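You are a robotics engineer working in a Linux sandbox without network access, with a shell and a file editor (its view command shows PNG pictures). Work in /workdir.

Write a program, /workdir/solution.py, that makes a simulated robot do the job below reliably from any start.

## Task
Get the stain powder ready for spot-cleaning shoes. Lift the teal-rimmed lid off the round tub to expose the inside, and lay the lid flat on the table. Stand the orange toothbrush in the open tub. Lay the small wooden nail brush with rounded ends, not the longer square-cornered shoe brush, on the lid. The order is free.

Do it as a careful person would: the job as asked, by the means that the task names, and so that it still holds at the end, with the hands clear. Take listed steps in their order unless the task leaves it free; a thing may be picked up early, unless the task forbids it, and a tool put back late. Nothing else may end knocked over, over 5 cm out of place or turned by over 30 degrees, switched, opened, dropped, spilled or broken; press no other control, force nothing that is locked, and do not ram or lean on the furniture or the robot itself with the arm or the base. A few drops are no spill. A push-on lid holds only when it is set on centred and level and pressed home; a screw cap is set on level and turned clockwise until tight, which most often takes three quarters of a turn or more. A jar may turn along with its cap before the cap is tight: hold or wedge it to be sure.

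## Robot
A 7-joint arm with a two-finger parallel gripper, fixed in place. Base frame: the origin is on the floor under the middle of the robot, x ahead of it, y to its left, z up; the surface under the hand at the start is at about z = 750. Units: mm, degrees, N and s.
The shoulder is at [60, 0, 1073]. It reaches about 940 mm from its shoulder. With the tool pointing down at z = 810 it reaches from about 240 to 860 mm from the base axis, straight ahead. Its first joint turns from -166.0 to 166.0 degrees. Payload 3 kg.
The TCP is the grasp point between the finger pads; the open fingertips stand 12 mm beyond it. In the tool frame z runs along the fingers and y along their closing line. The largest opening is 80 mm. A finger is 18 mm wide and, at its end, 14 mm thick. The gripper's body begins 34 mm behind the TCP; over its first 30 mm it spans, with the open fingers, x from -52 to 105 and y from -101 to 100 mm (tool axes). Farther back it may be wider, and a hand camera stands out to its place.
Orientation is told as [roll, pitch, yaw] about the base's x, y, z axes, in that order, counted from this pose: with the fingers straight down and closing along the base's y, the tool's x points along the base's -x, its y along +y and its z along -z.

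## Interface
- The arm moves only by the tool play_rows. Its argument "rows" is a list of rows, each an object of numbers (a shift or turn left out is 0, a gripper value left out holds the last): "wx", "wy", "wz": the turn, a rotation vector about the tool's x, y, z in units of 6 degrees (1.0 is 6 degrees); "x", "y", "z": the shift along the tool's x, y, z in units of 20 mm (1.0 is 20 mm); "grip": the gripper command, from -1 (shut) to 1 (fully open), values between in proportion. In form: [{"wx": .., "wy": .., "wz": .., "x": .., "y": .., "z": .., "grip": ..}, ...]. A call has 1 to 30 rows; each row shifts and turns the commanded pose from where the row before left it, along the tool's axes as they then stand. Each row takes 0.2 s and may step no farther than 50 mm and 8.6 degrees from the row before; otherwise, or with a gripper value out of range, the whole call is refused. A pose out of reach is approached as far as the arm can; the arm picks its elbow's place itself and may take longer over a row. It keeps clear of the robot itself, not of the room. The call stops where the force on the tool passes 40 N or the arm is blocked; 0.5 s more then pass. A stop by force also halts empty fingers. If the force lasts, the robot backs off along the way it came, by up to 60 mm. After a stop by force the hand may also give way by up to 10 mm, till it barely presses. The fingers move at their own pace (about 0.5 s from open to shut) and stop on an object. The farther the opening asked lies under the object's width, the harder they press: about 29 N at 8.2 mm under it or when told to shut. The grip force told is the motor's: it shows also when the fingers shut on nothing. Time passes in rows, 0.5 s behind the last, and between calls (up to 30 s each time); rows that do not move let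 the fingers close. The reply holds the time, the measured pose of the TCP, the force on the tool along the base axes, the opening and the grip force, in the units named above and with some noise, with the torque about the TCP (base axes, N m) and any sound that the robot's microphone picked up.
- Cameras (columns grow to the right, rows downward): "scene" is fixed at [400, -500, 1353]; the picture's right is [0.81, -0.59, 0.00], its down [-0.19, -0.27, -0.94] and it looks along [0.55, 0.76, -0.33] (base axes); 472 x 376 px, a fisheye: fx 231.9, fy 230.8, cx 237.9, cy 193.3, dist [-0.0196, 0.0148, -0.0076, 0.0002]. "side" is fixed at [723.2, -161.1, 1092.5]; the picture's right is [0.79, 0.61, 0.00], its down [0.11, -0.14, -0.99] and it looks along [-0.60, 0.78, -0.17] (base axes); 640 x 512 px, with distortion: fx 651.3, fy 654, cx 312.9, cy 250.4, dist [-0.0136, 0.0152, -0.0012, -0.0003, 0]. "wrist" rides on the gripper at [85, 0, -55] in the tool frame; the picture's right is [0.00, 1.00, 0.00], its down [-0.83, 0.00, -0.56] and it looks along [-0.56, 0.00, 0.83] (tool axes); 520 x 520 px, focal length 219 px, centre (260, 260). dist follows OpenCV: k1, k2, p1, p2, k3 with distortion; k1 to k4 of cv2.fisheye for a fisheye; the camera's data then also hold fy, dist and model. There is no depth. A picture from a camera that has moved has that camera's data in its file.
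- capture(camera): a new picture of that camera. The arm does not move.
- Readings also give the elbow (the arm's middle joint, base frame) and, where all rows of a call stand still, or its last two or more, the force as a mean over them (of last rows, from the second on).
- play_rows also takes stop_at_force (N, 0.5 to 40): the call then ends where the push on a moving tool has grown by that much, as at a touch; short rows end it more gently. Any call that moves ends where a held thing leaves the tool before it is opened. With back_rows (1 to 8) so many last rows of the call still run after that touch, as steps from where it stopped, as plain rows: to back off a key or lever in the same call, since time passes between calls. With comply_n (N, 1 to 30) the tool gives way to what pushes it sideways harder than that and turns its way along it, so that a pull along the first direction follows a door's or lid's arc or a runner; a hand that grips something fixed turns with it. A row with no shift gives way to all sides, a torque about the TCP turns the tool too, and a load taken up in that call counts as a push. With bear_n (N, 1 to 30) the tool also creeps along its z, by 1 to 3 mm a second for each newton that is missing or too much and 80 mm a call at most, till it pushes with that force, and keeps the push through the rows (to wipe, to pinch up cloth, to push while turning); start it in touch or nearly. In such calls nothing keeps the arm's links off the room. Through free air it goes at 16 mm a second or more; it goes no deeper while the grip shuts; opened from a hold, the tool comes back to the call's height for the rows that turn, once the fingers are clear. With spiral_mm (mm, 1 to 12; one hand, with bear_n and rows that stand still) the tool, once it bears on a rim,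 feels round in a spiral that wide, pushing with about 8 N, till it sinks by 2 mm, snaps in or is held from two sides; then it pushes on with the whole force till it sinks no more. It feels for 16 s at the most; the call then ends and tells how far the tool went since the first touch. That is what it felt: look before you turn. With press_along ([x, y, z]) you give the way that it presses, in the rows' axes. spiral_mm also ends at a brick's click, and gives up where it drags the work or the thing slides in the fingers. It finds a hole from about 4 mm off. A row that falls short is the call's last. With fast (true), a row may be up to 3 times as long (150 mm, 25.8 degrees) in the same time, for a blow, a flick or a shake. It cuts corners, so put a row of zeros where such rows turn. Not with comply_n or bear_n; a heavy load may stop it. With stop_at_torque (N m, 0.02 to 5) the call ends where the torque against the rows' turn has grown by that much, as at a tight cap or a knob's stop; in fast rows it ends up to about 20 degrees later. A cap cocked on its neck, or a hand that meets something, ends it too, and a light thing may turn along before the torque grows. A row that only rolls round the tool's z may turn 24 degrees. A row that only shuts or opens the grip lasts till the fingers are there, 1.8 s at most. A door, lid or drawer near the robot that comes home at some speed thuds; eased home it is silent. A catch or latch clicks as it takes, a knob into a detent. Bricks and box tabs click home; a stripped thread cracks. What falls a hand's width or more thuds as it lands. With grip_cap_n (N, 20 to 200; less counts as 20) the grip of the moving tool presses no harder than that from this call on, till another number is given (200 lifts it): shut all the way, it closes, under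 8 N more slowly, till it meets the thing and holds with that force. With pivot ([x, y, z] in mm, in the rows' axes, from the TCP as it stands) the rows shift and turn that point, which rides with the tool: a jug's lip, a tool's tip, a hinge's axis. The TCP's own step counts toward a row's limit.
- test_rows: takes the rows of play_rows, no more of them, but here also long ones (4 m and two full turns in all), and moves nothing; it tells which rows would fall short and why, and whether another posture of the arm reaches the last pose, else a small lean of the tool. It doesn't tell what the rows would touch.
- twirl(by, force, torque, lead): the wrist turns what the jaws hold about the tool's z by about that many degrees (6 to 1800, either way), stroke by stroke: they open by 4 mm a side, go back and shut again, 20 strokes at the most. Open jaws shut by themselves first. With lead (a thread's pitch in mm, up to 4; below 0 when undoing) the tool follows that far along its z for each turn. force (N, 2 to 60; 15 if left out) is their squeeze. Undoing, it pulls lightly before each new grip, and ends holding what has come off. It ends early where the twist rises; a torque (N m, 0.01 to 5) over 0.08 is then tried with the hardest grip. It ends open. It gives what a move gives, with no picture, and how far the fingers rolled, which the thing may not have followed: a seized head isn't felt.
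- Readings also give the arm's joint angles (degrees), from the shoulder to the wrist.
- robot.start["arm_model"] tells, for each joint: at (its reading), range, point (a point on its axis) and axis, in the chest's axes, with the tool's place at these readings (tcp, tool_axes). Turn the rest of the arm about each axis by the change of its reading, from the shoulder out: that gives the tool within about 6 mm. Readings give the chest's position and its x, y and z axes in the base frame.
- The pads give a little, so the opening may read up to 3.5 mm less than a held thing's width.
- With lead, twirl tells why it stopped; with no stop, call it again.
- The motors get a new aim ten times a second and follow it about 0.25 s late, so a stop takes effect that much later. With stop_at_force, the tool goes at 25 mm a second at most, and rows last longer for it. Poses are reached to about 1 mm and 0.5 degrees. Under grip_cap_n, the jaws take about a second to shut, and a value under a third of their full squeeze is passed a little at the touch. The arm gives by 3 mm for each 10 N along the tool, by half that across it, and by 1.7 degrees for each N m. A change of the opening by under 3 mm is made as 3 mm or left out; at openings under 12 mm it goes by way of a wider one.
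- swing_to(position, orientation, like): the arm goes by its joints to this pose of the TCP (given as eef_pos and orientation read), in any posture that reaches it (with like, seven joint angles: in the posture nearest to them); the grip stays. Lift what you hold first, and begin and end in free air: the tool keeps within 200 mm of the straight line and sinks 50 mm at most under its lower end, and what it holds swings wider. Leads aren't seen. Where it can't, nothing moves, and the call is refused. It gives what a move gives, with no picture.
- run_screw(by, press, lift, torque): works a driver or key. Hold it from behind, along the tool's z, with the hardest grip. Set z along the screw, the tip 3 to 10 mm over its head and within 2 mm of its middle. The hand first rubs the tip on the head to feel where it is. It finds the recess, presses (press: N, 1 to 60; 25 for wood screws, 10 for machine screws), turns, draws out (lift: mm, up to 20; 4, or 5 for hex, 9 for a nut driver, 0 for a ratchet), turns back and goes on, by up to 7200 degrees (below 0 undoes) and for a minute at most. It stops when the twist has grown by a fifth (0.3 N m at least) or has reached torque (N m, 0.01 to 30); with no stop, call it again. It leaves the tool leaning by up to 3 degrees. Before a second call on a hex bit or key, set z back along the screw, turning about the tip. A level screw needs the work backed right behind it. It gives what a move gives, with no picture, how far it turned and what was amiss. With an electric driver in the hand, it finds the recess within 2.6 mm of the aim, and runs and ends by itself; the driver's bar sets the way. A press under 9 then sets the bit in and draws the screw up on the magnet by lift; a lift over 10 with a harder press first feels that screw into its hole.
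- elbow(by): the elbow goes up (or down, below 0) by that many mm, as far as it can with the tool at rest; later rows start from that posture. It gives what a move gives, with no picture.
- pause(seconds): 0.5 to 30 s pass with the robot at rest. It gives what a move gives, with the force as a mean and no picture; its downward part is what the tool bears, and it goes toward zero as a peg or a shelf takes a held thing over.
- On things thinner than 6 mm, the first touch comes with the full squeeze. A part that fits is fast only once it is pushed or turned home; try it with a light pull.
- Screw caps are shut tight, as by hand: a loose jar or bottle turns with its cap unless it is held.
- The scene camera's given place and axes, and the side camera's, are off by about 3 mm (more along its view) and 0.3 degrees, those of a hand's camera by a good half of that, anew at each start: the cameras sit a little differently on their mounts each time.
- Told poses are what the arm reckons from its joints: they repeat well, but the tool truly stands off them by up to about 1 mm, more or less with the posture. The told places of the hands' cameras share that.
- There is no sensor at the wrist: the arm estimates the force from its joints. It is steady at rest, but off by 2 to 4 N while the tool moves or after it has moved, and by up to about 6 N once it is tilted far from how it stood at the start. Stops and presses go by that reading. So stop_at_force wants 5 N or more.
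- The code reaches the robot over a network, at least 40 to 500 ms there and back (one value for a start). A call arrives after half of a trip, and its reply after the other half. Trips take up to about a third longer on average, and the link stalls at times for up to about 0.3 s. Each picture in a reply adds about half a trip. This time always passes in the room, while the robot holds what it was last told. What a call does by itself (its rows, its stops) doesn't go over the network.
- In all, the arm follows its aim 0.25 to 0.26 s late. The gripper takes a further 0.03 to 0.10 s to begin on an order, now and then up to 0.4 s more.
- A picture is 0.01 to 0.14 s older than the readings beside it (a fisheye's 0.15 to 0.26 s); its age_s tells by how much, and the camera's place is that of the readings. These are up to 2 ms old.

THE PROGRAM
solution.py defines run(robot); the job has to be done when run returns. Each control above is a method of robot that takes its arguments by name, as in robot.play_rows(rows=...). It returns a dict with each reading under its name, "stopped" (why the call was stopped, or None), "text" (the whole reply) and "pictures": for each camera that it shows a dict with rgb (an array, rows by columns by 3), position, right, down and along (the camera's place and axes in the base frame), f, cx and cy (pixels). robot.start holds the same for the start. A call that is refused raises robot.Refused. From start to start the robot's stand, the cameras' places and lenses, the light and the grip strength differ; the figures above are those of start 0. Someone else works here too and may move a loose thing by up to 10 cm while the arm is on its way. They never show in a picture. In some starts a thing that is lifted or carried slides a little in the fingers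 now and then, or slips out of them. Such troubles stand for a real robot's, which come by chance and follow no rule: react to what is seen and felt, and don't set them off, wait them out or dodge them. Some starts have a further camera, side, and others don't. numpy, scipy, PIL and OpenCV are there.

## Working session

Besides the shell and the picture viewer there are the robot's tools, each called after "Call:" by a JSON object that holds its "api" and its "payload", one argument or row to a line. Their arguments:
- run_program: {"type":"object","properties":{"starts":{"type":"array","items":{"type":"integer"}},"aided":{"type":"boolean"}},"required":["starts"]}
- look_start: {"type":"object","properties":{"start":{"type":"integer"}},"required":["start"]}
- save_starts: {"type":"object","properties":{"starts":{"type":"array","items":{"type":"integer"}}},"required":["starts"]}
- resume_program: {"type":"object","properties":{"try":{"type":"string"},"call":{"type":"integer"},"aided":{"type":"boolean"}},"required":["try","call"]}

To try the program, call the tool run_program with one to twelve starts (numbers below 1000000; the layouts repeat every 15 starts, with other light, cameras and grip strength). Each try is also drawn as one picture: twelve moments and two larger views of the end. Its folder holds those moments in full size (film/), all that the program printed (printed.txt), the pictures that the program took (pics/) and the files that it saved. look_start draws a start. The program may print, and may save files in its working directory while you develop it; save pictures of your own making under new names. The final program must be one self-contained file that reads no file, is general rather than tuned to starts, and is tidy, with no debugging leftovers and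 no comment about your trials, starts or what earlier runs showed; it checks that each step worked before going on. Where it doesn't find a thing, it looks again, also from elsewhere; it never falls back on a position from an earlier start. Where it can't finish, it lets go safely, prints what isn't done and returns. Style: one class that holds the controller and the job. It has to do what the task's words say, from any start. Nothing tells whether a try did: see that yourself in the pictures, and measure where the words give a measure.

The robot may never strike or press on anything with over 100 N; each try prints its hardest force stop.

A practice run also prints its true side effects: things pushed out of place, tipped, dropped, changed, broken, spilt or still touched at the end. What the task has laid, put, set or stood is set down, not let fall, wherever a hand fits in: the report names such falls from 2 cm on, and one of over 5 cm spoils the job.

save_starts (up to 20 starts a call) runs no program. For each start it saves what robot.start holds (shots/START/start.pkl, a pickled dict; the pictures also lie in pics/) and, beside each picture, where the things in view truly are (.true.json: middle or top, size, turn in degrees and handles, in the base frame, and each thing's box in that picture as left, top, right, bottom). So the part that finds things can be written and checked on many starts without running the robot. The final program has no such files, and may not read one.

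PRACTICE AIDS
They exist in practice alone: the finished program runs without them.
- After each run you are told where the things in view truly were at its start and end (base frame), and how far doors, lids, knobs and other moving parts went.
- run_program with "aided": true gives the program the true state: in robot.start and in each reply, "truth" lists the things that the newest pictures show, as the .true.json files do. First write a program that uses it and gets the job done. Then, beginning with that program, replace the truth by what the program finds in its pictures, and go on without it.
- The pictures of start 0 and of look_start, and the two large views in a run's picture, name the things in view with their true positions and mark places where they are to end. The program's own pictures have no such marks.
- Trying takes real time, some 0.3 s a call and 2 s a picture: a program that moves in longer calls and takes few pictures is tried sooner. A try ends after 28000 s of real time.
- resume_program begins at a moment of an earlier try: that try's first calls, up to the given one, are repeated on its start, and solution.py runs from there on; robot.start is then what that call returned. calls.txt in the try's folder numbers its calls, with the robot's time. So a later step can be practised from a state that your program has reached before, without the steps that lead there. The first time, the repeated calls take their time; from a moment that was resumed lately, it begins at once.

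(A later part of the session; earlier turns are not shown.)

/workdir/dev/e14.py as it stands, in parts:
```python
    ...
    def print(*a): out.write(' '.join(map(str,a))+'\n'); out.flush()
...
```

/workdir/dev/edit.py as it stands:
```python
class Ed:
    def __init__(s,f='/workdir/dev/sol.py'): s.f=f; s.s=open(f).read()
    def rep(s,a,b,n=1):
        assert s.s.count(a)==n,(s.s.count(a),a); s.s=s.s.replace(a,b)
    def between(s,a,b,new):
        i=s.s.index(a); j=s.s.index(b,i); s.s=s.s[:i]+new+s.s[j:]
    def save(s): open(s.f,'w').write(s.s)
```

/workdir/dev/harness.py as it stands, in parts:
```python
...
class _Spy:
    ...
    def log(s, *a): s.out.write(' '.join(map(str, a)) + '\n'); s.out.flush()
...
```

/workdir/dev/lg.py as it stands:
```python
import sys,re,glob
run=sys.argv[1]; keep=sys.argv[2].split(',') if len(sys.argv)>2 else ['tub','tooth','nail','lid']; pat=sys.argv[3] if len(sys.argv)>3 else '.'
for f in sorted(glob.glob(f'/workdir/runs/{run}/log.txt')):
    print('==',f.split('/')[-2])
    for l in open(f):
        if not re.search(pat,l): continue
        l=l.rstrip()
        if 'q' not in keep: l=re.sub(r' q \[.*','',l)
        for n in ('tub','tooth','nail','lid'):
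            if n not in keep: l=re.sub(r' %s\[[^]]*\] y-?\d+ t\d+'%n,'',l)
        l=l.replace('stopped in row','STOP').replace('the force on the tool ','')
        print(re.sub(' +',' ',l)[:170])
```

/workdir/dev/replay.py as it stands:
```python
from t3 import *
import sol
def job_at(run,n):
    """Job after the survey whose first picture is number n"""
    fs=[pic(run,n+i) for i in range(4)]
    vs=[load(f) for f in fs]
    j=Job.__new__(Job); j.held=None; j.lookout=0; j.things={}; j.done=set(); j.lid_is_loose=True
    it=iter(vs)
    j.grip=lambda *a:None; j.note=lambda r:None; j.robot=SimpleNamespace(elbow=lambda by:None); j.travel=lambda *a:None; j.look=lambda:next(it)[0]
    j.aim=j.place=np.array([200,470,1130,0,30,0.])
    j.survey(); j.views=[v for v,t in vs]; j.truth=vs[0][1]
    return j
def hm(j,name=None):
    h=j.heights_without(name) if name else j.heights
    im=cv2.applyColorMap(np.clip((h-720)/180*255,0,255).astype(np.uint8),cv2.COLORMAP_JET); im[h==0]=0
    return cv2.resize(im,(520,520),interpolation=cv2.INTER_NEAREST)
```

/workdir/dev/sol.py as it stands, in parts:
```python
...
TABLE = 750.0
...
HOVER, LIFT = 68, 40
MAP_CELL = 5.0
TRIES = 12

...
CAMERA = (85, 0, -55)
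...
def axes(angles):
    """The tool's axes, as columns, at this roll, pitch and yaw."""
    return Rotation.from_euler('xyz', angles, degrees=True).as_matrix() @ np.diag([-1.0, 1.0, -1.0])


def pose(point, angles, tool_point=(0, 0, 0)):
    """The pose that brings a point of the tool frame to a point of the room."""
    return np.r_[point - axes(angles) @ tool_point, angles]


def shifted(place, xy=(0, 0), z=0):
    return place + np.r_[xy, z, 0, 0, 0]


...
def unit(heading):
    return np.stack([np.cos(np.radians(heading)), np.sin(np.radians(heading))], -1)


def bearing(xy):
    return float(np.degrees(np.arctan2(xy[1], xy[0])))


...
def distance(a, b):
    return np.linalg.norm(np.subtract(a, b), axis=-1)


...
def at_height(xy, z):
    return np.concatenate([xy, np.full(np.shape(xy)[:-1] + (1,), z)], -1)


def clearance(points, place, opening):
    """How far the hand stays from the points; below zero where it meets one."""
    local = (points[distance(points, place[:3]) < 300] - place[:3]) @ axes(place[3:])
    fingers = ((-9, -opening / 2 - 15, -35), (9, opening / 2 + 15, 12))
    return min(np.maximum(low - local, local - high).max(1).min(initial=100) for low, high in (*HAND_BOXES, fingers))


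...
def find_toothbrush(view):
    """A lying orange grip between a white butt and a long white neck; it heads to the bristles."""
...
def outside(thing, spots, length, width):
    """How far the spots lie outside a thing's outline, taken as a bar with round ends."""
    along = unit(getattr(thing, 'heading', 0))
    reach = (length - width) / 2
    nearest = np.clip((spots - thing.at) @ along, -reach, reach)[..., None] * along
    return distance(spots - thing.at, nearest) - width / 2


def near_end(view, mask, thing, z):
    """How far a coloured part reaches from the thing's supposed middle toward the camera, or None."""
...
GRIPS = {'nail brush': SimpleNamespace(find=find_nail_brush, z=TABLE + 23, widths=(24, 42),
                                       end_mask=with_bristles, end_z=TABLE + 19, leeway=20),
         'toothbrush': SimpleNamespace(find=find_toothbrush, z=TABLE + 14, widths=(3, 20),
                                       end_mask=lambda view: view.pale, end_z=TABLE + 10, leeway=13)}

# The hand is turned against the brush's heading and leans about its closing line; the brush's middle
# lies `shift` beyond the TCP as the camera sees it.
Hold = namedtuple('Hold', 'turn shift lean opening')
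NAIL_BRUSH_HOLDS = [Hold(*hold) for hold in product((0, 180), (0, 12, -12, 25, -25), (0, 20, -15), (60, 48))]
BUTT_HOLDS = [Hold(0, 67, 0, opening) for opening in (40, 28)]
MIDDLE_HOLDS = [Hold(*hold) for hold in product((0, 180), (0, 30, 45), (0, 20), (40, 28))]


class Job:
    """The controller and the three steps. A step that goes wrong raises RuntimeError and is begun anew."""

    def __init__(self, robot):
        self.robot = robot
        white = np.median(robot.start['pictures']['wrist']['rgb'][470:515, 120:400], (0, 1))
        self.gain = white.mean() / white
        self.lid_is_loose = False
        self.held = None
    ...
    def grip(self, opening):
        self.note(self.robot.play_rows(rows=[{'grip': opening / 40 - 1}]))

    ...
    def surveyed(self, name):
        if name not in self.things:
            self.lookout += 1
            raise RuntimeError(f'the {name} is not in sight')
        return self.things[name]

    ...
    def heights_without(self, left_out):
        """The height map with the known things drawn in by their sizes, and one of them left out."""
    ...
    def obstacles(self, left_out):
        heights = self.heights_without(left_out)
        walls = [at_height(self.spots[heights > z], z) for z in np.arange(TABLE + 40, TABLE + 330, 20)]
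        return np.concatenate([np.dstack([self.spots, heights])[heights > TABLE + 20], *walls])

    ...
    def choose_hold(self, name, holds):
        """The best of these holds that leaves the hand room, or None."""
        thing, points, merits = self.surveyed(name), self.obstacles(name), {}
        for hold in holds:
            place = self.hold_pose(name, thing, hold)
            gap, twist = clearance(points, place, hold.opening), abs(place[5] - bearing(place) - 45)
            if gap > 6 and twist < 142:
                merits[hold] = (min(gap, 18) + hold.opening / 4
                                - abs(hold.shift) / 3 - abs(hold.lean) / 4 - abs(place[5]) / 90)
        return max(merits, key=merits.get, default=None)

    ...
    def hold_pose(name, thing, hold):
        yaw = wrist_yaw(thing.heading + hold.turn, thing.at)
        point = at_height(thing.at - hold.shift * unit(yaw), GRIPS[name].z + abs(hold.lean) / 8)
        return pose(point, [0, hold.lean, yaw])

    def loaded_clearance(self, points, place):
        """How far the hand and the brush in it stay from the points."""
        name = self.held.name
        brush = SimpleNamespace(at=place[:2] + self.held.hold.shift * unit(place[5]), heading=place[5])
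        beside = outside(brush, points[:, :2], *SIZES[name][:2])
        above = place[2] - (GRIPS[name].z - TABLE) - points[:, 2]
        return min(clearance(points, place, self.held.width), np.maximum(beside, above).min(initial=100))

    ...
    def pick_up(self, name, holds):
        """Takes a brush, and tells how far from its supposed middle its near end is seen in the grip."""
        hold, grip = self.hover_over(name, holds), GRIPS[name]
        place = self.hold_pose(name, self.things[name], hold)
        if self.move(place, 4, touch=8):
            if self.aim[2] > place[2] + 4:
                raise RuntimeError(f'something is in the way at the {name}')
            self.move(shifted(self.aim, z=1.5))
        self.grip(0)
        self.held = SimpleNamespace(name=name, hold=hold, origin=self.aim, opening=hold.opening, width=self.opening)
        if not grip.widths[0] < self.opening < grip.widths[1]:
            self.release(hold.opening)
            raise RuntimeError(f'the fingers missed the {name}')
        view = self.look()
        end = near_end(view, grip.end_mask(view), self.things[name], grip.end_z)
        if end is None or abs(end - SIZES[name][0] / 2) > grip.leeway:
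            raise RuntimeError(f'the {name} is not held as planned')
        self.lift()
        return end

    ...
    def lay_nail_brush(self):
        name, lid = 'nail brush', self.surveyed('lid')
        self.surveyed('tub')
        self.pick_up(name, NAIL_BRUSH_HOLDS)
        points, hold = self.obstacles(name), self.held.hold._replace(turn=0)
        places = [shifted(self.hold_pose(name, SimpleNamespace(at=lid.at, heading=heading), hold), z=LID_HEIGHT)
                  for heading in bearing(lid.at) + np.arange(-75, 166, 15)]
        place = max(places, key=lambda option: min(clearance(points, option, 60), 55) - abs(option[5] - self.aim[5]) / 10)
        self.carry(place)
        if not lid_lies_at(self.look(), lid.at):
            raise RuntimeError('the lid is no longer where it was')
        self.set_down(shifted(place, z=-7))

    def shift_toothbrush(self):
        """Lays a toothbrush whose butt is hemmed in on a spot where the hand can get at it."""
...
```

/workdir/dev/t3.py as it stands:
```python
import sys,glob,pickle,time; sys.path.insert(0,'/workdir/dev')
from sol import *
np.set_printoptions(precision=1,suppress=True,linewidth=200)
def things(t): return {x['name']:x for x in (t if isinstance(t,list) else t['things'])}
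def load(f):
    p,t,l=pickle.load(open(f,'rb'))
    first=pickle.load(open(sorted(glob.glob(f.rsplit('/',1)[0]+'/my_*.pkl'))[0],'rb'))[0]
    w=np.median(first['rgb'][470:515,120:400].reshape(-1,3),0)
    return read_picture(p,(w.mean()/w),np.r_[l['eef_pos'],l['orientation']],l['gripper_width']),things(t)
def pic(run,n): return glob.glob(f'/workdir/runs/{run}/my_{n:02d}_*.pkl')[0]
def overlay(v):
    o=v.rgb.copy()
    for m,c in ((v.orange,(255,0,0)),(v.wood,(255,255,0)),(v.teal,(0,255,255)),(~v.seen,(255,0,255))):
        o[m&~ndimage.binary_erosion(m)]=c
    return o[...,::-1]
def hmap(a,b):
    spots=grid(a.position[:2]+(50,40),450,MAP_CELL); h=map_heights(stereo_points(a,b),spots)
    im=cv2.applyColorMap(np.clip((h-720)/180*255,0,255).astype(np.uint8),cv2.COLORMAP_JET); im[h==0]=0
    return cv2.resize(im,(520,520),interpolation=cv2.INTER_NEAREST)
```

View /workdir/dev/v.png

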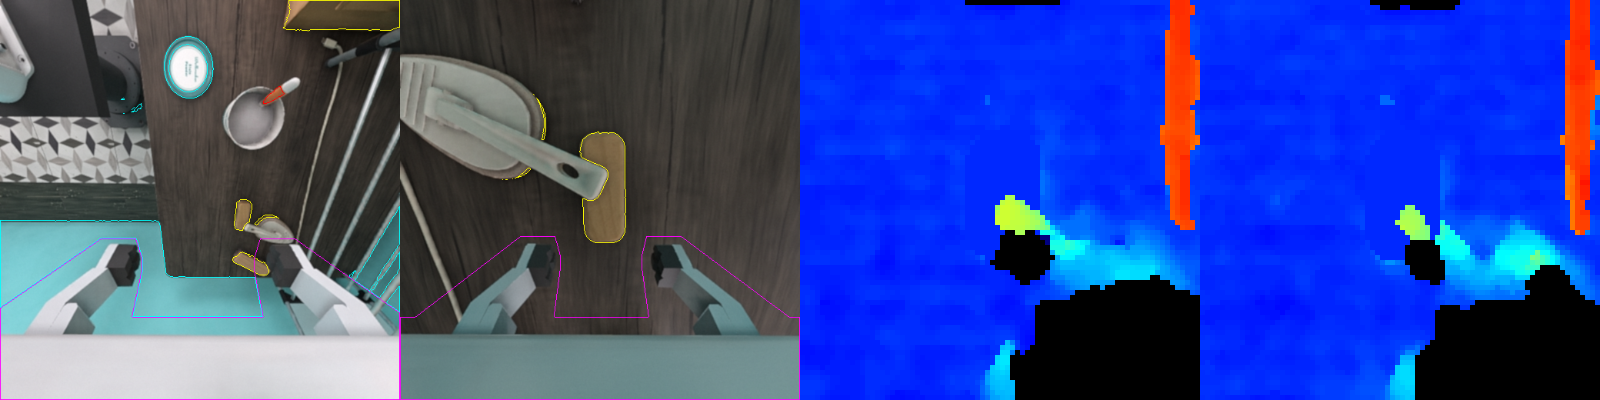

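```bash
cd /workdir/dev && cat > r2.py <<'EOF'
from replay import *
import sys
EXTRA=[Hold(t,s,l,o) for t in (0,180) for s,l in ((-34,0),(-34,20),(-34,30),(-25,30),(34,0),(34,-15)) for o in (60,48)]
for run in ('042_start28','042_start30','042_start31','042_start32','042_start34'):
    j=job_at(run,5)
    th=j.things['nail brush']; P=j.obstacles('nail brush'); a0=th.at.copy()
    h=j.heights_without('nail brush')
    print(run,a0, sorted(j.things))
    for dx in range(-100,101,10):
        row=''
        for dy in range(-100,101,10):
            if np.hypot(dx,dy)>101: row+=' '; continue
            t=SimpleNamespace(at=a0+(dx,dy),heading=th.heading)
            hh=h[outside(t,j.spots,95,36)<0]
            low=((hh>TABLE+20)&(hh<TABLE+50)).mean()>0.08 or distance(t.at,j.things['tub'].at)<60 or outside(t,j.things['tub'].at,95,36)<56
            def ok(holds):
                for hd in holds:
                    p=j.hold_pose('nail brush',t,hd)
                    if abs(p[5]-bearing(p)-45)<142 and clearance(P,p,hd.opening)>6: return True
            row+='#' if low else '.' if ok(NAIL_BRUSH_HOLDS) else '+' if ok(EXTRA) else 'X'
        print('%4d'%dx,row)
EOF
python r2.py > /tmp/o.txt; python - <<'EOF'
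L=open('/tmp/o.txt').read().split('\n')
B=[L[i*22:(i+1)*22] for i in range(5)]
for r in zip(*B): print(' | '.join(x[:26].ljust(26) for x in r))
EOF
```

```text
042_start28 [307.4 576.3]  | 042_start30 [357.4 580.4]  | 042_start31 [355.5 529. ]  | 042_start32 [311.4 580.8]  | 042_start34 [356.4 530.5] 
-100          ###          | -100          ###          | -100          ###          | -100          ###          | -100          ###         
 -90       .######..       |  -90       .#####...       |  -90       .######..       |  -90       .######..       |  -90       .######..      
 -80     .............     |  -80     .............     |  -80     .............     |  -80     .............     |  -80     .............    
 -70    ...............    |  -70    ...............    |  -70    ...............    |  -70    ...............    |  -70    ...............   
 -60   ................X   |  -60   ................+   |  -60   .................   |  -60   ................X   |  -60   X...............X  
 -50   +...............X   |  -50   +...............X   |  -50   .................   |  -50   ................X   |  -50   X...............X  
 -40  X................XX  |  -40  XX...............XX  |  -40  X.................X  |  -40  X................XX  |  -40  XX...............XX 
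 -30  X................XX  |  -30  XX...............XX  |  -30  X.................X  |  -30  X................XX  |  -30  XX...............XX 
 -20  X................XX  |  -20  XX...............XX  |  -20  X.................X  |  -20  X................XX  |  -20  XX...............XX 
 -10 XX................XXX |  -10 XX+...............XXX |  -10 XX.................XX |  -10 XX.................XX |  -10 XXX...............XXX
   0 XX................XXX |    0 XX................XXX |    0 XX.................XX |    0 XX.................XX |    0 XXX...............XXX
  10 XX................XXX |   10 XX................XXX |   10 XX.................XX |   10 XX.................XX |   10 XXX...............XXX
  20  X................+X  |   20  X................XX  |   20  X.................X  |   20  X.................X  |   20  XX...............XX 
  30  X................XX  |   30  X................XX  |   30  X.................X  |   30  X.................X  |   30  XX...............XX 
  40  X................XX  |   40  X................+X  |   40  X.................X  |   40  X.................X  |   40  XX...............XX 
  50   ................X   |   50   ................X   |   50   .................   |   50   .................   |   50   X...............X  
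  60   ................X   |   60   ................X   |   60   ...........+++++.   |   60   ................#   |   60   X...............X  
  70    ...............    |   70    ........++++...    |   70    ........+++++++    |   70    ...............    |   70    ...............   
  80     .............     |   80     .......++++++     |   80     .......++++++     |   80     ......+++++++     |   80     .......++++++    
  90       +++++++++       |   90       +++++++++       |   90       +++++++++       |   90       +++++++++       |   90       +++++++++      
 100          +++          |  100          +++          |  100          +++          |  100          +++          |  100          +++         
```

```bash
cd /workdir && cat > dev/stat_mover.py <<'EOF'
import re,glob,sys,numpy as np
for d in sorted(glob.glob('/workdir/runs/03[0-9]_*')+glob.glob('/workdir/runs/04*_*')):
    try: L=open(d+'/log.txt').read().split('\n')
    except: continue
    def g(l,n):
        m=re.search(n+r'\[(-?\d+),(-?\d+),(-?\d+)\]',l); return np.array([int(x) for x in m.groups()]) if m else None
    for n in ('tub','nail','tooth','lid'):
        prev=None; ev=None; prevl=''
        for l in L:
            p=g(l,n)
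            if p is None: continue
            if prev is not None and np.linalg.norm((p-prev)[:2])>6 and abs(p[2]-prev[2])<3 and re.search(r' (survey|hover|watch|swing|recover|take_off_l:(59|60[6-8]))',l) and 'HELD' not in l and 'HELD' not in prevl:
                if ev is None: ev=[prev,p,l.split()[1]]
                else: ev[1]=p
            elif ev is not None and np.linalg.norm((p-prev)[:2])<1:
                print(d.split('/')[-1],n,ev[0],ev[1]-ev[0],round(np.linalg.norm(ev[1]-ev[0])),ev[2]); ev=None
            prev=p; prevl=l
EOF
python dev/stat_mover.py
```

```text
032_start3 nail [ 354  585 1072] [-242 -171   -1] 296 hover_over:450
032_start3 tooth [392 368 758] [ 1 -7  0] 7 recover:383
033_start15 nail [281 621 767] [-6  3  0] 7 recover:402
036_start0 nail [342 552 767] [-38 -55   0] 67 recover:417
037_start0 tooth [423 465 758] [46 15  0] 48 recover:422
037_start6 nail [348 639 767] [-4 20  0] 20 recover:422
037_start8 nail [345 610 767] [11  7  0] 13 recover:422
041_start6 nail [360 580 767] [-26 -93   0] 97 hover_over:674
041_start8 nail [310 580 767] [-17  82   0] 84 hover_over:674
042_start29 nail [310 580 767] [-70 -67   0] 97 hover_over:680
042_start33 nail [360 580 767] [73 26  0] 77 hover_over:680
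```

```bash
cd /workdir/dev && python - <<'EOF'
from edit import Ed
e=Ed()
e.between("# The hand is turned against","class Job:",'''# The hand is turned against the brush's heading and leans about its closing line. The brush's middle
# lies `shift` beyond the TCP as the camera sees it, and `aside` off it until the fingers sweep it in.
Hold = namedtuple('Hold', 'turn shift lean opening aside', defaults=[0])
NAIL_BRUSH_HOLDS = [Hold(*hold) for hold in (*product((0, 180), (0, 12, -12, 25, -25, 34, -34), (0, 20, -15), (60, 48)),
                                             *product((0, 180), (-25, -34), [30], (60, 48)),
                                             *product((0, 180), (0, 25, -25), (0, 20), [80], (16, -16)))]
BUTT_HOLDS = [Hold(0, 67, 0, opening) for opening in (40, 28)]
SHAFT_HOLDS = [Hold(*hold) for hold in product((0, 180), (0, 30, 45, 62), (0, 20), (40, 28))]


''')
e.rep("MIDDLE_HOLDS","SHAFT_HOLDS")
e.rep("TRIES = 12","TRIES = 20")
e.rep('''                merits[hold] = (min(gap, 18) + hold.opening / 4
                                - abs(hold.shift) / 3''','''                merits[hold] = (min(gap, 18) + hold.opening / 4 - abs(hold.aside)
                                - abs(hold.shift) / 3''')
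e.rep('''        point = at_height(thing.at - hold.shift * unit(yaw), GRIPS[name].z + abs(hold.lean) / 8)
        return pose(point, [0, hold.lean, yaw])
''','''        spot = thing.at - hold.shift * unit(yaw) - hold.aside * unit(yaw + 90)
        return pose(at_height(spot, GRIPS[name].z + abs(hold.lean) / 8), [0, hold.lean, yaw])

    def held_brush(self, place):
        """Where the brush in the hand is, with the hand at this pose."""
        return SimpleNamespace(at=place[:2] + self.held.hold.shift * unit(place[5]), heading=place[5])
''')
e.rep('''        brush = SimpleNamespace(at=place[:2] + self.held.hold.shift * unit(place[5]), heading=place[5])
        beside = outside(brush, points''','''        beside = outside(self.held_brush(place), points''')
e.rep("near_end(view, grip.end_mask(view), self.things[name], grip.end_z)","near_end(view, grip.end_mask(view), self.held_brush(place), grip.end_z)")
e.rep("self.held.hold._replace(turn=0)","self.held.hold._replace(turn=0, aside=0)")
e.rep('''        place = max(places, key=lambda option: min(clearance(points, option, 60), 55) - abs(option[5] - self.aim[5]) / 10)
''','''        place = max(places, key=lambda option: (min(clearance(points, option, hold.opening), 55)
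                                                - abs(option[5] - self.aim[5]) / 10))
''')
e.save()
EOF
sed -i 's/^EXTRA=.*/EXTRA=[]/' r2.py; python r2.py > /tmp/o.txt; python - <<'EOF'
L=open('/tmp/o.txt').read().split('\n')
B=[L[i*22:(i+1)*22] for i in range(5)]
for r in zip(*B): print(' | '.join(x[:26].ljust(26) for x in r))
EOF
python - <<'EOF'
import json,glob
t=json.load(open(glob.glob('/workdir/shots/0/**/*scene.true.json',recursive=True)[0]))
for x in (t if isinstance(t,list) else t['things']):
    if x['name'] in('shoe rack','shoe brush','white scrubber','scrubber handle','toothbrush','nail brush'): print({k:v for k,v in x.items() if k!='box'})
EOF
```

```text
042_start28 [307.4 576.3]  | 042_start30 [357.4 580.4]  | 042_start31 [355.5 529. ]  | 042_start32 [311.4 580.8]  | 042_start34 [356.4 530.5] 
-100          ###          | -100          ###          | -100          ###          | -100          ###          | -100          ###         
 -90       .######..       |  -90       .#####...       |  -90       .######..       |  -90       .######..       |  -90       .######..      
 -80     .............     |  -80     .............     |  -80     .............     |  -80     .............     |  -80     .............    
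 -70    ...............    |  -70    ...............    |  -70    ...............    |  -70    ...............    |  -70    ...............   
 -60   .................   |  -60   .................   |  -60   .................   |  -60   .................   |  -60   .................  
 -50   .................   |  -50   .................   |  -50   .................   |  -50   .................   |  -50   X................  
 -40  X..................  |  -40  XX.................  |  -40  X..................  |  -40  X..................  |  -40  XX................. 
 -30  X..................  |  -30  XX.................  |  -30  X..................  |  -30  X..................  |  -30  XX................. 
 -20  X..................  |  -20  XX.................  |  -20  X..................  |  -20  X..................  |  -20  XX................. 
 -10 XX..................X |  -10 XX..................X |  -10 XX..................X |  -10 XX..................X |  -10 XXX.................X
   0 XX..................X |    0 XX..................X |    0 XX..................X |    0 XX..................X |    0 XXX.................X
  10 XX..................X |   10 XX..................X |   10 XX..................X |   10 XX..................X |   10 XXX.................X
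  20  X..................  |   20  X..................  |   20  X..................  |   20  X..................  |   20  XX................. 
  30  X..................  |   30  X..................  |   30  X..................  |   30  X..................  |   30  XX................. 
  40  X..................  |   40  X..................  |   40  X..................  |   40  X..................  |   40  XX................. 
  50   .................   |   50   .................   |   50   .................   |   50   .................   |   50   X................  
  60   .................   |   60   .................   |   60   .................   |   60   ................#   |   60   X................  
  70    ...............    |   70    ...............    |   70    ...............    |   70    ...............    |   70    ...............   
  80     .............     |   80     .............     |   80     .............     |   80     .............     |   80     .............    
  90       .........       |   90       .........       |   90       .........       |   90       .........       |   90       .........      
 100          ...          |  100          ...          |  100          ...          |  100          ...          |  100          ...         
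{'name': 'toothbrush', 'centre': [380.0, 450.0, 758.0], 'size': [190.0, 15.0, 17.0], 'yaw': 0.0, 'tilt': 0, 'foot_top_z': [750.0, 767.0], 'handles': [[342.0, 450.0, 754.0]]}
{'name': 'nail brush', 'centre': [360.0, 580.0, 767.0], 'size': [95.0, 36.0, 34.0], 'yaw': 0.0, 'tilt': 0, 'foot_top_z': [750.0, 784.0]}
```

```bash
cd /workdir && cat > dev/tw_holds.py <<'EOF'


def tweak(job, spy):
    import random, os, re
    variants = [[Hold(0, 0, 0, 80, 16)], [Hold(0, 25, 20, 80, -16)], [Hold(180, -34, 30, 60)], [Hold(0, 34, -15, 48)], [Hold(0, -34, 0, 60)], [Hold(180, -25, 20, 80, 16)], [Hold(0, 34, 20, 60)]]
    m = re.findall(r'start(\d+)', os.getcwd())
    k = int(m[-1]) % len(variants) if m else random.SystemRandom().randrange(len(variants))
    print('variant', k, tuple(variants[k][0]))
    NAIL_BRUSH_HOLDS[:] = variants[k]
    SHAFT_HOLDS[:] = [Hold(180, 62, (0, 20)[k % 2], 28)]
    globals()['TRIES'] = 4
    stand = job.stand_toothbrush
    state = {'n': 0}
    def first_shift():
        state['n'] += 1
        if state['n'] == 1:
            job.surveyed('tub'); job.shift_toothbrush()
        else: stand()
    job.stand_toothbrush = first_shift
EOF
cat dev/sol.py dev/harness.py dev/tw_holds.py > solution.py
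```

```text
(no output)
```

Call:
{"api": "run_program", "payload": {
  "starts": [42,43,44,45,46,47,48],
  "aided": true
}}

```text
start 42: the program ran to its end; ended at 200 s after 140 calls; force stops 0; side effects: none; picture: runs/043_start42/film.png
truly, at the start (base frame, mm): stain powder tub middle [130.0, 570.0, 813.0], turned 0.0 degrees; toothbrush middle [330.0, 450.0, 758.0], turned 0.0 degrees; nail brush middle [310.0, 580.0, 767.0], turned 0.0 degrees; lid middle [130.0, 570.0, 874.0], turned 0.0 degrees; front box flap middle [-235.0, 630.0, 954.0], turned to 0.1 degrees (shut -245.0, open 0.0); tan sandal middle [-123.0, 809.0, 971.0], turned 71.0 degrees; navy deck shoe middle [-163.0, 780.0, 870.0], turned 87.0 degrees; navy deck shoe middle [-345.0, 772.0, 879.0], turned -85.0 degrees; red trainer middle [-238.0, 854.0, 943.0], turned 76.0 degrees; black trainer middle [-278.0, 877.0, 1009.0], turned 78.0 degrees; right box flap middle [-46.0, 844.0, 955.0], turned to 0.1 degrees (shut -255.0, open 0.0); cardboard box middle [-237.0, 836.0, 894.0], turned 0.0 degrees; leather shoe middle [-254.0, 886.0, 863.0], turned -88.0 degrees
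truly, at the end (base frame, mm): stain powder tub middle [119.0, 575.0, 813.0], turned 1.0 degrees; toothbrush middle [88.0, 588.0, 848.0], turned -24.0 degrees; nail brush middle [54.0, 427.0, 776.0], turned 8.0 degrees; lid middle [55.0, 430.0, 755.0], turned 1.0 degrees; scrubber handle middle [421.0, 661.0, 803.0], turned to 14.9 degrees (shut 0.0, open 80.0)
truly, parts that move: front box flap turns from -245 (shut) to 0 (open) degrees: 0.1 at the start, 0.1 to 0.1 on the way, 0.1 at the end; right box flap turns from -255 (shut) to 0 (open) degrees: 0.1 at the start, 0.1 to 0.1 on the way, 0.1 at the end; scrubber handle turns from 0 (shut) to 80 (open) degrees: 14.9 at the start, 14.9 to 14.9 on the way, 14.9 at the end
variant 0 (0, 0, 0, 80, 16)
Done: the lid lies on the table.
Done: the nail brush lies on the lid.
Done: the toothbrush stands in the tub.

start 43: the program ran to its end; ended at 234 s after 168 calls; force stops 0; side effects: none; picture: runs/043_start43/film.png
truly, at the start (base frame, mm): stain powder tub middle [130.0, 570.0, 813.0], turned 0.0 degrees; toothbrush middle [330.0, 450.0, 758.0], turned 0.0 degrees; nail brush middle [310.0, 580.0, 767.0], turned 0.0 degrees; lid middle [130.0, 570.0, 874.0], turned 0.0 degrees; front box flap middle [-235.0, 630.0, 954.0], turned to 0.1 degrees (shut -245.0, open 0.0); tan sandal middle [-123.0, 809.0, 971.0], turned 71.0 degrees; red trainer middle [-238.0, 854.0, 943.0], turned 76.0 degrees; black trainer middle [-278.0, 877.0, 1009.0], turned 78.0 degrees; navy deck shoe middle [-345.0, 772.0, 879.0], turned -85.0 degrees; right box flap middle [-46.0, 844.0, 955.0], turned to 0.1 degrees (shut -255.0, open 0.0)
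truly, at the end (base frame, mm): stain powder tub middle [125.0, 572.0, 813.0], turned 1.0 degrees; toothbrush middle [95.0, 589.0, 848.0], turned -26.0 degrees; nail brush middle [226.0, 598.0, 767.0], turned -12.0 degrees; lid middle [70.0, 431.0, 755.0], turned 1.0 degrees; front box flap middle [-235.0, 630.0, 954.0], turned to 0.1 degrees (shut -245.0, open 0.0); right box flap middle [-46.0, 844.0, 955.0], turned to 0.1 degrees (shut -255.0, open 0.0)
truly, parts that move: front box flap turns from -245 (shut) to 0 (open) degrees: 0.1 at the start, 0.1 to 0.1 on the way, 0.1 at the end; right box flap turns from -255 (shut) to 0 (open) degrees: 0.1 at the start, 0.1 to 0.1 on the way, 0.1 at the end; scrubber handle turns from 0 (shut) to 80 (open) degrees: 14.9 at the start, 14.9 to 14.9 on the way, 14.9 at the end
variant 1 (0, 25, 20, 80, -16)
Trouble: the fingers missed the nail brush
Trouble: the toothbrush is no longer where it was
Trouble: the hand has no room at the nail brush
Trouble: the hand has no room at the nail brush
Trouble: the hand has no room at the nail brush
Trouble: the toothbrush is not in sight
Done: the lid lies on the table.
NOT done: it is not seen that the nail brush lies on the lid.
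Done: the toothbrush stands in the tub.

start 44: the program ran to its end; ended at 228 s after 181 calls; force stops 0; side effects: none; picture: runs/043_start44/film.png
truly, at the start (base frame, mm): stain powder tub middle [130.0, 570.0, 813.0], turned 0.0 degrees; toothbrush middle [330.0, 450.0, 758.0], turned 0.0 degrees; nail brush middle [310.0, 580.0, 767.0], turned 0.0 degrees; lid middle [130.0, 570.0, 874.0], turned 0.0 degrees; front box flap middle [-235.0, 630.0, 954.0], turned to 0.1 degrees (shut -245.0, open 0.0); right box flap middle [-46.0, 844.0, 955.0], turned to 0.1 degrees (shut -255.0, open 0.0); tan sandal middle [-123.0, 809.0, 971.0], turned 71.0 degrees
truly, at the end (base frame, mm): stain powder tub middle [119.0, 576.0, 813.0], turned 1.0 degrees; toothbrush middle [88.0, 590.0, 848.0], turned -26.0 degrees; nail brush middle [310.0, 580.0, 767.0], turned 0.0 degrees; lid middle [57.0, 431.0, 755.0], turned 0.0 degrees; scrubber handle middle [421.0, 661.0, 803.0], turned to 14.9 degrees (shut 0.0, open 80.0)
truly, parts that move: front box flap turns from -245 (shut) to 0 (open) degrees: 0.1 at the start, 0.1 to 0.1 on the way, 0.1 at the end; right box flap turns from -255 (shut) to 0 (open) degrees: 0.1 at the start, 0.1 to 0.1 on the way, 0.1 at the end; scrubber handle turns from 0 (shut) to 80 (open) degrees: 14.9 at the start, 14.9 to 14.9 on the way, 14.9 at the end
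variant 2 (180, -34, 30, 60, 0)
Trouble: the hand has no room at the nail brush
Trouble: the hand has no room at the nail brush
Trouble: the hand has no room at the nail brush
Trouble: the toothbrush is not in sight
Trouble: the hand has no room at the nail brush
Trouble: the toothbrush is not in sight
Done: the lid lies on the table.
NOT done: it is not seen that the nail brush lies on the lid.
Done: the toothbrush stands in the tub.

start 45: the program ran to its end; ended at 207 s after 169 calls; force stops 0; side effects: none; picture: runs/043_start45/film.png
truly, at the start (base frame, mm): stain powder tub middle [180.0, 570.0, 813.0], turned 0.0 degrees; toothbrush middle [380.0, 450.0, 758.0], turned 0.0 degrees; nail brush middle [360.0, 580.0, 767.0], turned 0.0 degrees; lid middle [180.0, 570.0, 874.0], turned 0.0 degrees
truly, at the end (base frame, mm): stain powder tub middle [168.0, 575.0, 813.0], turned -1.0 degrees; toothbrush middle [138.0, 591.0, 848.0], turned -32.0 degrees; nail brush middle [360.0, 580.0, 767.0], turned 0.0 degrees; lid middle [54.0, 461.0, 755.0], turned 0.0 degrees
truly, parts that move: scrubber handle turns from 0 (shut) to 80 (open) degrees: 14.9 at the start, 14.9 to 14.9 on the way, 14.9 at the end; right box flap turns from -255 (shut) to 0 (open) degrees: 0.1 at the start, 0.1 to 0.1 on the way, 0.1 at the end; front box flap turns from -245 (shut) to 0 (open) degrees: 0.1 at the start, 0.1 to 0.1 on the way, 0.1 at the end
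variant 3 (0, 34, -15, 48, 0)
Trouble: the hand has no room at the nail brush
Trouble: the toothbrush is no longer where it was
Trouble: the hand has no room at the nail brush
Trouble: the tub is not in sight
Trouble: the hand has no room at the nail brush
Trouble: the hand has no room at the nail brush
Trouble: the tub is not in sight
Done: the lid lies on the table.
NOT done: it is not seen that the nail brush lies on the lid.
Done: the toothbrush stands in the tub.

start 46: the program ran to its end; ended at 275 s after 179 calls; force stops 0; side effects: none; picture: runs/043_start46/film.png
truly, at the start (base frame, mm): stain powder tub middle [180.0, 520.0, 813.0], turned 0.0 degrees; toothbrush middle [380.0, 400.0, 758.0], turned 0.0 degrees; nail brush middle [360.0, 530.0, 767.0], turned 0.0 degrees; lid middle [180.0, 520.0, 874.0], turned 0.0 degrees; scrubber handle middle [471.0, 611.0, 803.0], turned to 14.9 degrees (shut 0.0, open 80.0); shoe rack middle [381.0, 846.0, 1148.0], turned 0.0 degrees; white scrubber middle [505.0, 678.0, 778.0], turned 63.0 degrees
truly, at the end (base frame, mm): stain powder tub middle [172.0, 524.0, 813.0], turned 3.0 degrees; toothbrush middle [144.0, 542.0, 848.0], turned -32.0 degrees; nail brush middle [360.0, 530.0, 767.0], turned 0.0 degrees; lid middle [68.0, 400.0, 755.0], turned 3.0 degrees; front box flap middle [-185.0, 580.0, 954.0], turned to 0.1 degrees (shut -245.0, open 0.0); tan sandal middle [-73.0, 759.0, 971.0], turned 71.0 degrees; right box flap middle [4.0, 794.0, 955.0], turned to 0.1 degrees (shut -255.0, open 0.0); navy deck shoe middle [-113.0, 730.0, 870.0], turned 87.0 degrees
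truly, parts that move: scrubber handle turns from 0 (shut) to 80 (open) degrees: 14.9 at the start, 14.9 to 14.9 on the way, 14.9 at the end; right box flap turns from -255 (shut) to 0 (open) degrees: 0.1 at the start, 0.1 to 0.1 on the way, 0.1 at the end; front box flap turns from -245 (shut) to 0 (open) degrees: 0.1 at the start, 0.1 to 0.1 on the way, 0.1 at the end
variant 4 (0, -34, 0, 60, 0)
Trouble: the hand has no room at the nail brush
Trouble: the hand has no room at the nail brush
Trouble: the fingers missed the toothbrush
Trouble: the hand has no room at the nail brush
Trouble: the hand has no room at the nail brush
Done: the lid lies on the table.
NOT done: it is not seen that the nail brush lies on the lid.
Done: the toothbrush stands in the tub.

start 47: the program ran to its end; ended at 227 s after 150 calls; force stops 0; side effects: none; picture: runs/043_start47/film.png
truly, at the start (base frame, mm): stain powder tub middle [130.0, 570.0, 813.0], turned 0.0 degrees; toothbrush middle [330.0, 450.0, 758.0], turned 0.0 degrees; nail brush middle [310.0, 580.0, 767.0], turned 0.0 degrees; lid middle [130.0, 570.0, 874.0], turned 0.0 degrees; front box flap middle [-235.0, 630.0, 954.0], turned to 0.1 degrees (shut -245.0, open 0.0)
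truly, at the end (base frame, mm): stain powder tub middle [123.0, 573.0, 813.0], turned 0.0 degrees; toothbrush middle [307.0, 499.0, 758.0], turned -3.0 degrees; nail brush middle [60.0, 430.0, 776.0], turned -7.0 degrees; lid middle [58.0, 433.0, 755.0], turned -1.0 degrees; scrubber handle middle [421.0, 661.0, 803.0], turned to 14.9 degrees (shut 0.0, open 80.0); shoe rack middle [331.0, 896.0, 1148.0], turned 0.0 degrees; black trainer middle [253.0, 924.0, 1282.0], turned 0.0 degrees; black boot middle [463.0, 895.0, 1296.0], turned 93.0 degrees; white scrubber middle [455.0, 728.0, 778.0], turned 63.0 degrees; cream charging lead middle [502.0, 795.0, 850.0]
truly, parts that move: front box flap turns from -245 (shut) to 0 (open) degrees: 0.1 at the start, 0.1 to 0.1 on the way, 0.1 at the end; scrubber handle turns from 0 (shut) to 80 (open) degrees: 14.9 at the start, 14.9 to 14.9 on the way, 14.9 at the end; right box flap turns from -255 (shut) to 0 (open) degrees: 0.1 at the start, 0.1 to 0.1 on the way, 0.1 at the end
variant 5 (180, -25, 20, 80, 16)
Trouble: the toothbrush is no longer where it was
Trouble: stopped in row 5: the held thing left the tool; the commanded
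Trouble: the toothbrush is no longer where it was
Trouble: the hand has no room at the toothbrush
Done: the lid lies on the table.
Done: the nail brush lies on the lid.
NOT done: it is not seen that the toothbrush stands in the tub.

start 48: the program ran to its end; ended at 261 s after 164 calls; force stops 0; side effects: none; picture: runs/043_start48/film.png
truly, at the start (base frame, mm): stain powder tub middle [180.0, 570.0, 813.0], turned 0.0 degrees; toothbrush middle [380.0, 450.0, 758.0], turned 0.0 degrees; nail brush middle [360.0, 580.0, 767.0], turned 0.0 degrees; lid middle [180.0, 570.0, 874.0], turned 0.0 degrees; front box flap middle [-185.0, 630.0, 954.0], turned to 0.1 degrees (shut -245.0, open 0.0)
truly, at the end (base frame, mm): stain powder tub middle [173.0, 574.0, 813.0], turned 1.0 degrees; toothbrush middle [144.0, 591.0, 848.0], turned -33.0 degrees; nail brush middle [99.0, 435.0, 776.0], turned 3.0 degrees; lid middle [98.0, 435.0, 755.0], turned 1.0 degrees
truly, parts that move: front box flap turns from -245 (shut) to 0 (open) degrees: 0.1 at the start, 0.1 to 0.1 on the way, 0.1 at the end; scrubber handle turns from 0 (shut) to 80 (open) degrees: 14.9 at the start, 14.9 to 14.9 on the way, 14.9 at the end; right box flap turns from -255 (shut) to 0 (open) degrees: 0.1 at the start, 0.1 to 0.1 on the way, 0.1 at the end
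variant 6 (0, 34, 20, 60, 0)
Trouble: the fingers missed the toothbrush
Done: the lid lies on the table.
Done: the nail brush lies on the lid.
Done: the toothbrush stands in the tub.
```

```bash
cd /workdir && for s in 43 ; do python dev/lg.py "043_start$s" nail,tooth 'PRINT|hover|pick_up|lift:|set_down' | cut -c1-170 | head -34; done; for s in 46 48 42; do python dev/lg.py "043_start$s" tooth 'PRINT Trouble: the f|pick_up|lift:|set_down' | cut -c1-150 | head -14; done
```

```text
== 043_start43
PRINT variant 1 (0, 25, 20, 80, -16)
55 hover_over:685 82.5 [284,594,1010,0,20,1] w 79.6 tooth[330,450,758] y0 t0 nail[310,580,767] y0 t0 
56 hover_over:685 84.7 [286,592,843,0,20,2] w 79.6 tooth[330,450,758] y0 t0 nail[310,580,767] y0 t0 
57 hover_over:688 PIC my_09_hover_over tooth[330,450,758] y0 t0 nail[310,580,767] y0 t0
58 hover_over:685 86.0 [287,594,843,0,20,0] w 79.6 tooth[330,450,758] y0 t0 nail[310,580,767] y0 t0 
59 hover_over:688 PIC my_10_hover_over tooth[330,450,758] y0 t0 nail[310,580,767] y0 t0
60 hover_over:685 87.3 [287,594,843,0,20,0] w 79.6 tooth[330,450,758] y0 t0 nail[310,580,767] y0 t0 
61 pick_up:700 91.4 [286,595,774,0,20,0] w 79.6 tooth[330,450,758] y0 t0 nail[233,605,767] y0 t0 
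62 pick_up:704 92.7 [286,595,775,0,20,0] w 0.0 tooth[330,450,758] y0 t0 nail[226,598,767] y-12 t0 
63 pick_up:707 94.0 [286,595,775,0,20,0] w 80.0 tooth[330,450,758] y0 t0 nail[226,598,767] y-12 t0 HELD[54,3,28] 
PRINT Trouble: the fingers missed the nail brush
76 hover_over:683 110.0 [206,470,1129,0,30,0] w 27.8 tooth[330,450,758] y0 t0 nail[226,598,767] y-12 t0 
77 hover_over:685 115.6 [392,445,1010,0,20,178] w 27.8 tooth[330,450,758] y0 t0 nail[226,598,767] y-12 t0 
78 hover_over:685 117.9 [392,445,834,0,20,178] w 27.8 tooth[330,450,758] y0 t0 nail[226,598,767] y-12 t0 
79 hover_over:688 PIC my_15_hover_over tooth[330,450,758] y0 t0 nail[226,598,767] y-12 t0
PRINT Trouble: the toothbrush is no longer where it was
PRINT Trouble: the hand has no room at the nail brush
103 hover_over:683 147.6 [276,530,1131,0,30,0] w 40.0 tooth[330,450,758] y0 t0 nail[226,598,767] y-12 t0 
104 hover_over:685 149.4 [263,450,1010,0,0,-1] w 40.0 tooth[330,450,758] y0 t0 nail[226,598,767] y-12 t0 
105 hover_over:685 151.7 [263,450,832,0,0,-1] w 40.0 tooth[330,450,758] y0 t0 nail[226,598,767] y-12 t0 
106 hover_over:688 PIC my_24_hover_over tooth[330,450,758] y0 t0 nail[226,598,767] y-12 t0
107 hover_over:685 153.0 [263,449,832,0,0,0] w 40.0 tooth[330,450,758] y0 t0 nail[226,598,767] y-12 t0 
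108 hover_over:688 PIC my_25_hover_over tooth[330,450,758] y0 t0 nail[226,598,767] y-12 t0
109 hover_over:685 154.2 [263,449,832,0,0,0] w 40.0 tooth[330,450,758] y0 t0 nail[226,598,767] y-12 t0 
110 pick_up:700 158.3 [263,450,764,0,0,0] w 40.0 tooth[330,450,758] y0 t0 nail[226,598,767] y-12 t0 
111 pick_up:704 159.4 [263,450,764,0,0,0] w 13.3 tooth[330,450,759] y0 t4 nail[226,598,767] y-12 t0 
112 pick_up:709 PIC my_26_pick_up tooth[330,450,759] y0 t4 nail[226,598,767] y-12 t0
113 lift:730 161.4 [263,450,804,0,0,0] w 13.3 tooth[330,450,798] y0 t4 HELD[-67,1,6] nail[226,598,767] y-12 t0 
PRINT Trouble: the hand has no room at the nail brush
PRINT Trouble: the hand has no room at the nail brush
PRINT Trouble: the toothbrush is not in sight
PRINT Done: the lid lies on the table.
PRINT NOT done: it is not seen that the nail brush lies on the lid.
== 043_start46
73 pick_up:700 114.3 [442,399,765,0,0,178] w 27.8 tooth[380,400,758] y0 t0 
74 pick_up:704 115.5 [442,399,765,0,0,178] w 11.3 tooth[380,399,758] y0 t2 
75 pick_up:709 PIC my_15_pick_up tooth[380,399,758] y0 t3
76 lift:730 117.9 [442,398,805,0,0,178] w 11.3 tooth[380,398,798] y0 t3 HELD[-62,2,7] 
78 set_down:764 126.6 [441,368,766,0,0,178] w 11.0 tooth[380,368,758] y0 t3 HELD[-61,2,7] STOP 16: changed by as much 
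79 set_down:766 127.8 [441,368,766,0,0,178] w 28.1 tooth[380,369,758] y0 t0 HELD[-61,1,7] 
80 set_down:767 129.4 [441,368,825,0,0,178] w 28.1 tooth[380,369,758] y0 t0 
110 pick_up:700 174.6 [314,368,765,0,0,0] w 40.0 tooth[466,344,758] y0 t0 
111 pick_up:704 175.8 [314,368,765,0,0,0] w 0.0 tooth[466,344,758] y0 t0 
112 pick_up:707 177.1 [314,368,765,0,0,0] w 40.0 tooth[466,344,758] y0 t0 HELD[-152,-25,7] 
PRINT Trouble: the fingers missed the toothbrush
143 pick_up:700 220.6 [401,344,763,0,0,0] w 40.0 tooth[466,344,758] y0 t0 
144 pick_up:704 222.3 [401,344,763,0,0,0] w 13.9 tooth[466,344,758] y0 t0 
== 043_start48
62 pick_up:700 92.8 [326,580,775,0,20,0] w 59.6 tooth[380,450,758] y0 t0 
63 pick_up:704 94.7 [326,580,776,0,20,0] w 35.6 tooth[380,450,758] y0 t0 
64 pick_up:709 PIC my_11_pick_up tooth[380,450,758] y0 t0
65 lift:730 96.7 [325,580,815,0,20,0] w 35.6 tooth[380,450,758] y0 t0 HELD[-35,0,-4] 
71 set_down:764 114.0 [65,433,784,0,20,3] w 35.6 tooth[380,450,758] y0 t0 HELD[-35,0,-4] STOP 15: changed by as much 
72 set_down:766 115.2 [65,433,784,0,20,3] w 59.6 tooth[380,450,758] y0 t0 HELD[-35,0,-4] 
73 set_down:767 116.7 [65,432,845,0,20,3] w 59.6 tooth[380,450,758] y0 t0 
92 pick_up:700 145.8 [441,452,763,0,0,179] w 27.7 tooth[306,445,758] y0 t0 
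93 pick_up:704 146.9 [441,452,764,0,0,179] w 0.0 tooth[306,445,758] y0 t0 
94 pick_up:707 148.0 [441,452,764,0,0,179] w 27.9 tooth[306,445,758] y0 t0 HELD[-135,10,5] 
PRINT Trouble: the fingers missed the toothbrush
113 pick_up:700 181.9 [366,449,763,0,0,-180] w 27.9 tooth[306,445,758] y0 t0 
114 pick_up:704 183.1 [366,449,764,0,0,-180] w 11.2 tooth[306,446,758] y2 t6 
== 043_start42
61 pick_up:700 83.4 [309,563,773,0,0,1] w 79.8 tooth[330,450,758] y0 t0 
62 pick_up:704 85.1 [309,563,774,0,0,1] w 35.8 tooth[330,450,758] y0 t0 
63 pick_up:709 PIC my_11_pick_up tooth[330,450,758] y0 t0
64 lift:730 86.8 [309,562,813,0,0,1] w 35.8 tooth[330,450,758] y0 t0 HELD[-2,0,6] 
68 set_down:764 99.8 [52,427,782,0,0,8] w 35.8 tooth[330,450,758] y0 t0 HELD[-2,-1,7] STOP 14: changed by as much 
69 set_down:766 101.0 [52,427,782,0,0,8] w 79.8 tooth[330,450,758] y0 t0 HELD[-2,-1,7] 
70 set_down:767 102.4 [52,427,843,0,0,8] w 79.8 tooth[330,450,758] y0 t0 
89 pick_up:700 128.4 [389,449,763,0,0,179] w 28.3 tooth[330,450,758] y0 t0 
90 pick_up:704 129.4 [389,449,763,0,0,179] w 10.9 tooth[330,449,758] y-1 t3 
91 pick_up:709 PIC my_19_pick_up tooth[330,449,758] y-1 t3
92 lift:730 131.1 [389,449,804,0,0,179] w 10.9 tooth[330,449,799] y-1 t3 HELD[-59,0,5] 
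94 set_down:764 138.5 [389,449,764,0,0,179] w 10.9 tooth[330,449,759] y-1 t3 HELD[-59,0,5] 
95 set_down:766 139.5 [389,449,764,0,0,179] w 28.0 tooth[330,450,758] y-1 t0 HELD[-59,-1,6] 
```

```bash
cd /workdir/dev && python - <<'EOF'
from t3 import *
import subprocess
ims=[]
for run,n in (('043_start43',15),('043_start42',17),('043_start43',24),('043_start43',10)):
    v,t=load(pic(run,n)); print(pic(run,n),find_toothbrush(v)); ims.append(cv2.resize(overlay(v),(400,400)))
cv2.imwrite('v.png',np.hstack(ims))
EOF
```

```text
/workdir/runs/043_start43/my_15_hover_over.pkl None
/workdir/runs/043_start42/my_17_hover_over.pkl namespace(at=array([327. , 450.1]), heading=np.float64(-0.17895784746260432))
/workdir/runs/043_start43/my_24_hover_over.pkl namespace(at=array([329.9, 448. ]), heading=np.float64(-0.20564369448576234))
/workdir/runs/043_start43/my_10_hover_over.pkl None
```

View /workdir/dev/v.png

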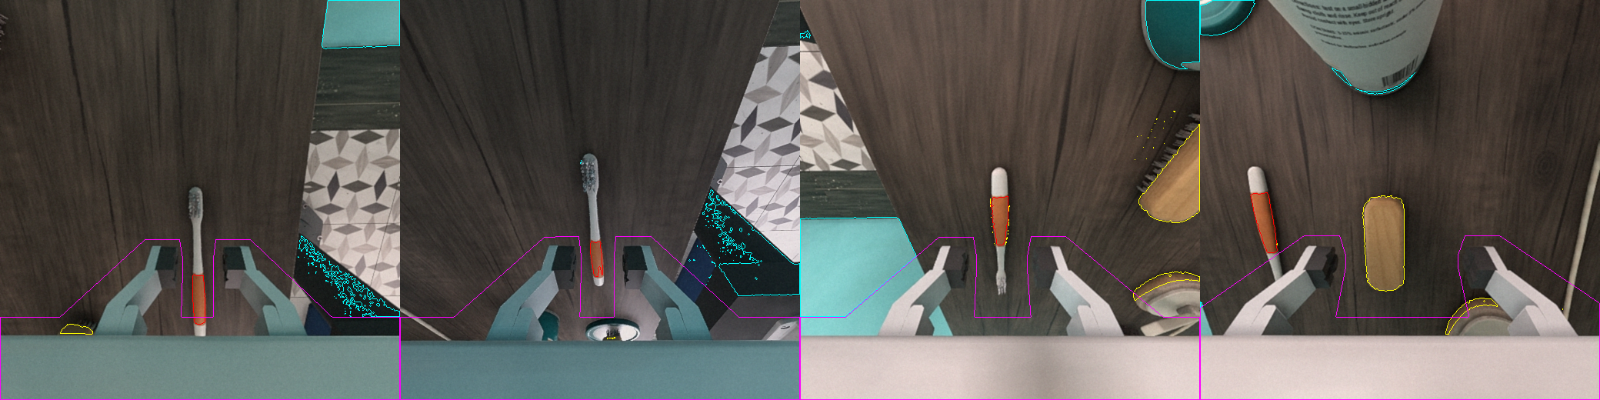

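```bash
cd /workdir/dev && python - <<'EOF'
from t3 import *
def px(place,p):
    R=axes(place[3:]); cam=place[:3]+R@CAMERA
    A=np.array([[0,1,0],[-.83,0,-.56],[-.56,0,.83]])@R.T
    l=A@(p-cam); return (l[:2]/l[2]*219+260).round()
th=SimpleNamespace(at=np.array([300.,450]),heading=0)
for name,holds,L,z in (('toothbrush',SHAFT_HOLDS,95,756),('nail brush',NAIL_BRUSH_HOLDS,48,778)):
  for h in holds:
    if h.turn==0 and h.opening in(40,60,80) and h.aside>=0:
        pl=shifted(Job.hold_pose(name,th,h),z=HOVER)
        print(name[:5],tuple(h),px(pl,np.array([300-L,450,z]))[1],px(pl,np.array([300+L,450,z]))[1],end=' | ')
EOF
```

```text
tooth (0, 0, 0, 40, 0) 87.0 339.0 | tooth (0, 0, 20, 40, 0) 153.0 389.0 | tooth (0, 30, 0, 40, 0) 156.0 358.0 | tooth (0, 30, 20, 40, 0) 200.0 416.0 | tooth (0, 45, 0, 40, 0) 184.0 366.0 | tooth (0, 45, 20, 40, 0) 221.0 429.0 | tooth (0, 62, 0, 40, 0) 212.0 374.0 | tooth (0, 62, 20, 40, 0) 245.0 443.0 | nail  (0, 0, 0, 60, 0) 195.0 316.0 | nail  (0, 0, 20, 60, 0) 226.0 352.0 | nail  (0, 0, -15, 60, 0) 170.0 288.0 | nail  (0, 12, 0, 60, 0) 216.0 326.0 | nail  (0, 12, 20, 60, 0) 244.0 365.0 | nail  (0, 12, -15, 60, 0) 194.0 296.0 | nail  (0, -12, 0, 60, 0) 171.0 305.0 | nail  (0, -12, 20, 60, 0) 207.0 338.0 | nail  (0, -12, -15, 60, 0) 142.0 279.0 | nail  (0, 25, 0, 60, 0) 236.0 336.0 | nail  (0, 25, 20, 60, 0) 262.0 379.0 | nail  (0, 25, -15, 60, 0) 215.0 304.0 | nail  (0, -25, 0, 60, 0) 143.0 293.0 | nail  (0, -25, 20, 60, 0) 186.0 322.0 | nail  (0, -25, -15, 60, 0) 105.0 268.0 | nail  (0, 34, 0, 60, 0) 249.0 343.0 | nail  (0, 34, 20, 60, 0) 275.0 388.0 | nail  (0, 34, -15, 60, 0) 228.0 309.0 | nail  (0, -34, 0, 60, 0) 120.0 283.0 | nail  (0, -34, 20, 60, 0) 171.0 311.0 | nail  (0, -34, -15, 60, 0) 73.0 260.0 | nail  (0, -25, 30, 60, 0) 206.0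 339.0 | nail  (0, -34, 30, 60, 0) 193.0 327.0 | nail  (0, 0, 0, 80, 16) 195.0 316.0 | nail  (0, 0, 20, 80, 16) 226.0 352.0 | nail  (0, 25, 0, 80, 16) 236.0 336.0 | nail  (0, 25, 20, 80, 16) 262.0 379.0 | nail  (0, -25, 0, 80, 16) 143.0 293.0 | nail  (0, -25, 20, 80, 16) 186.0 322.0 | 
```

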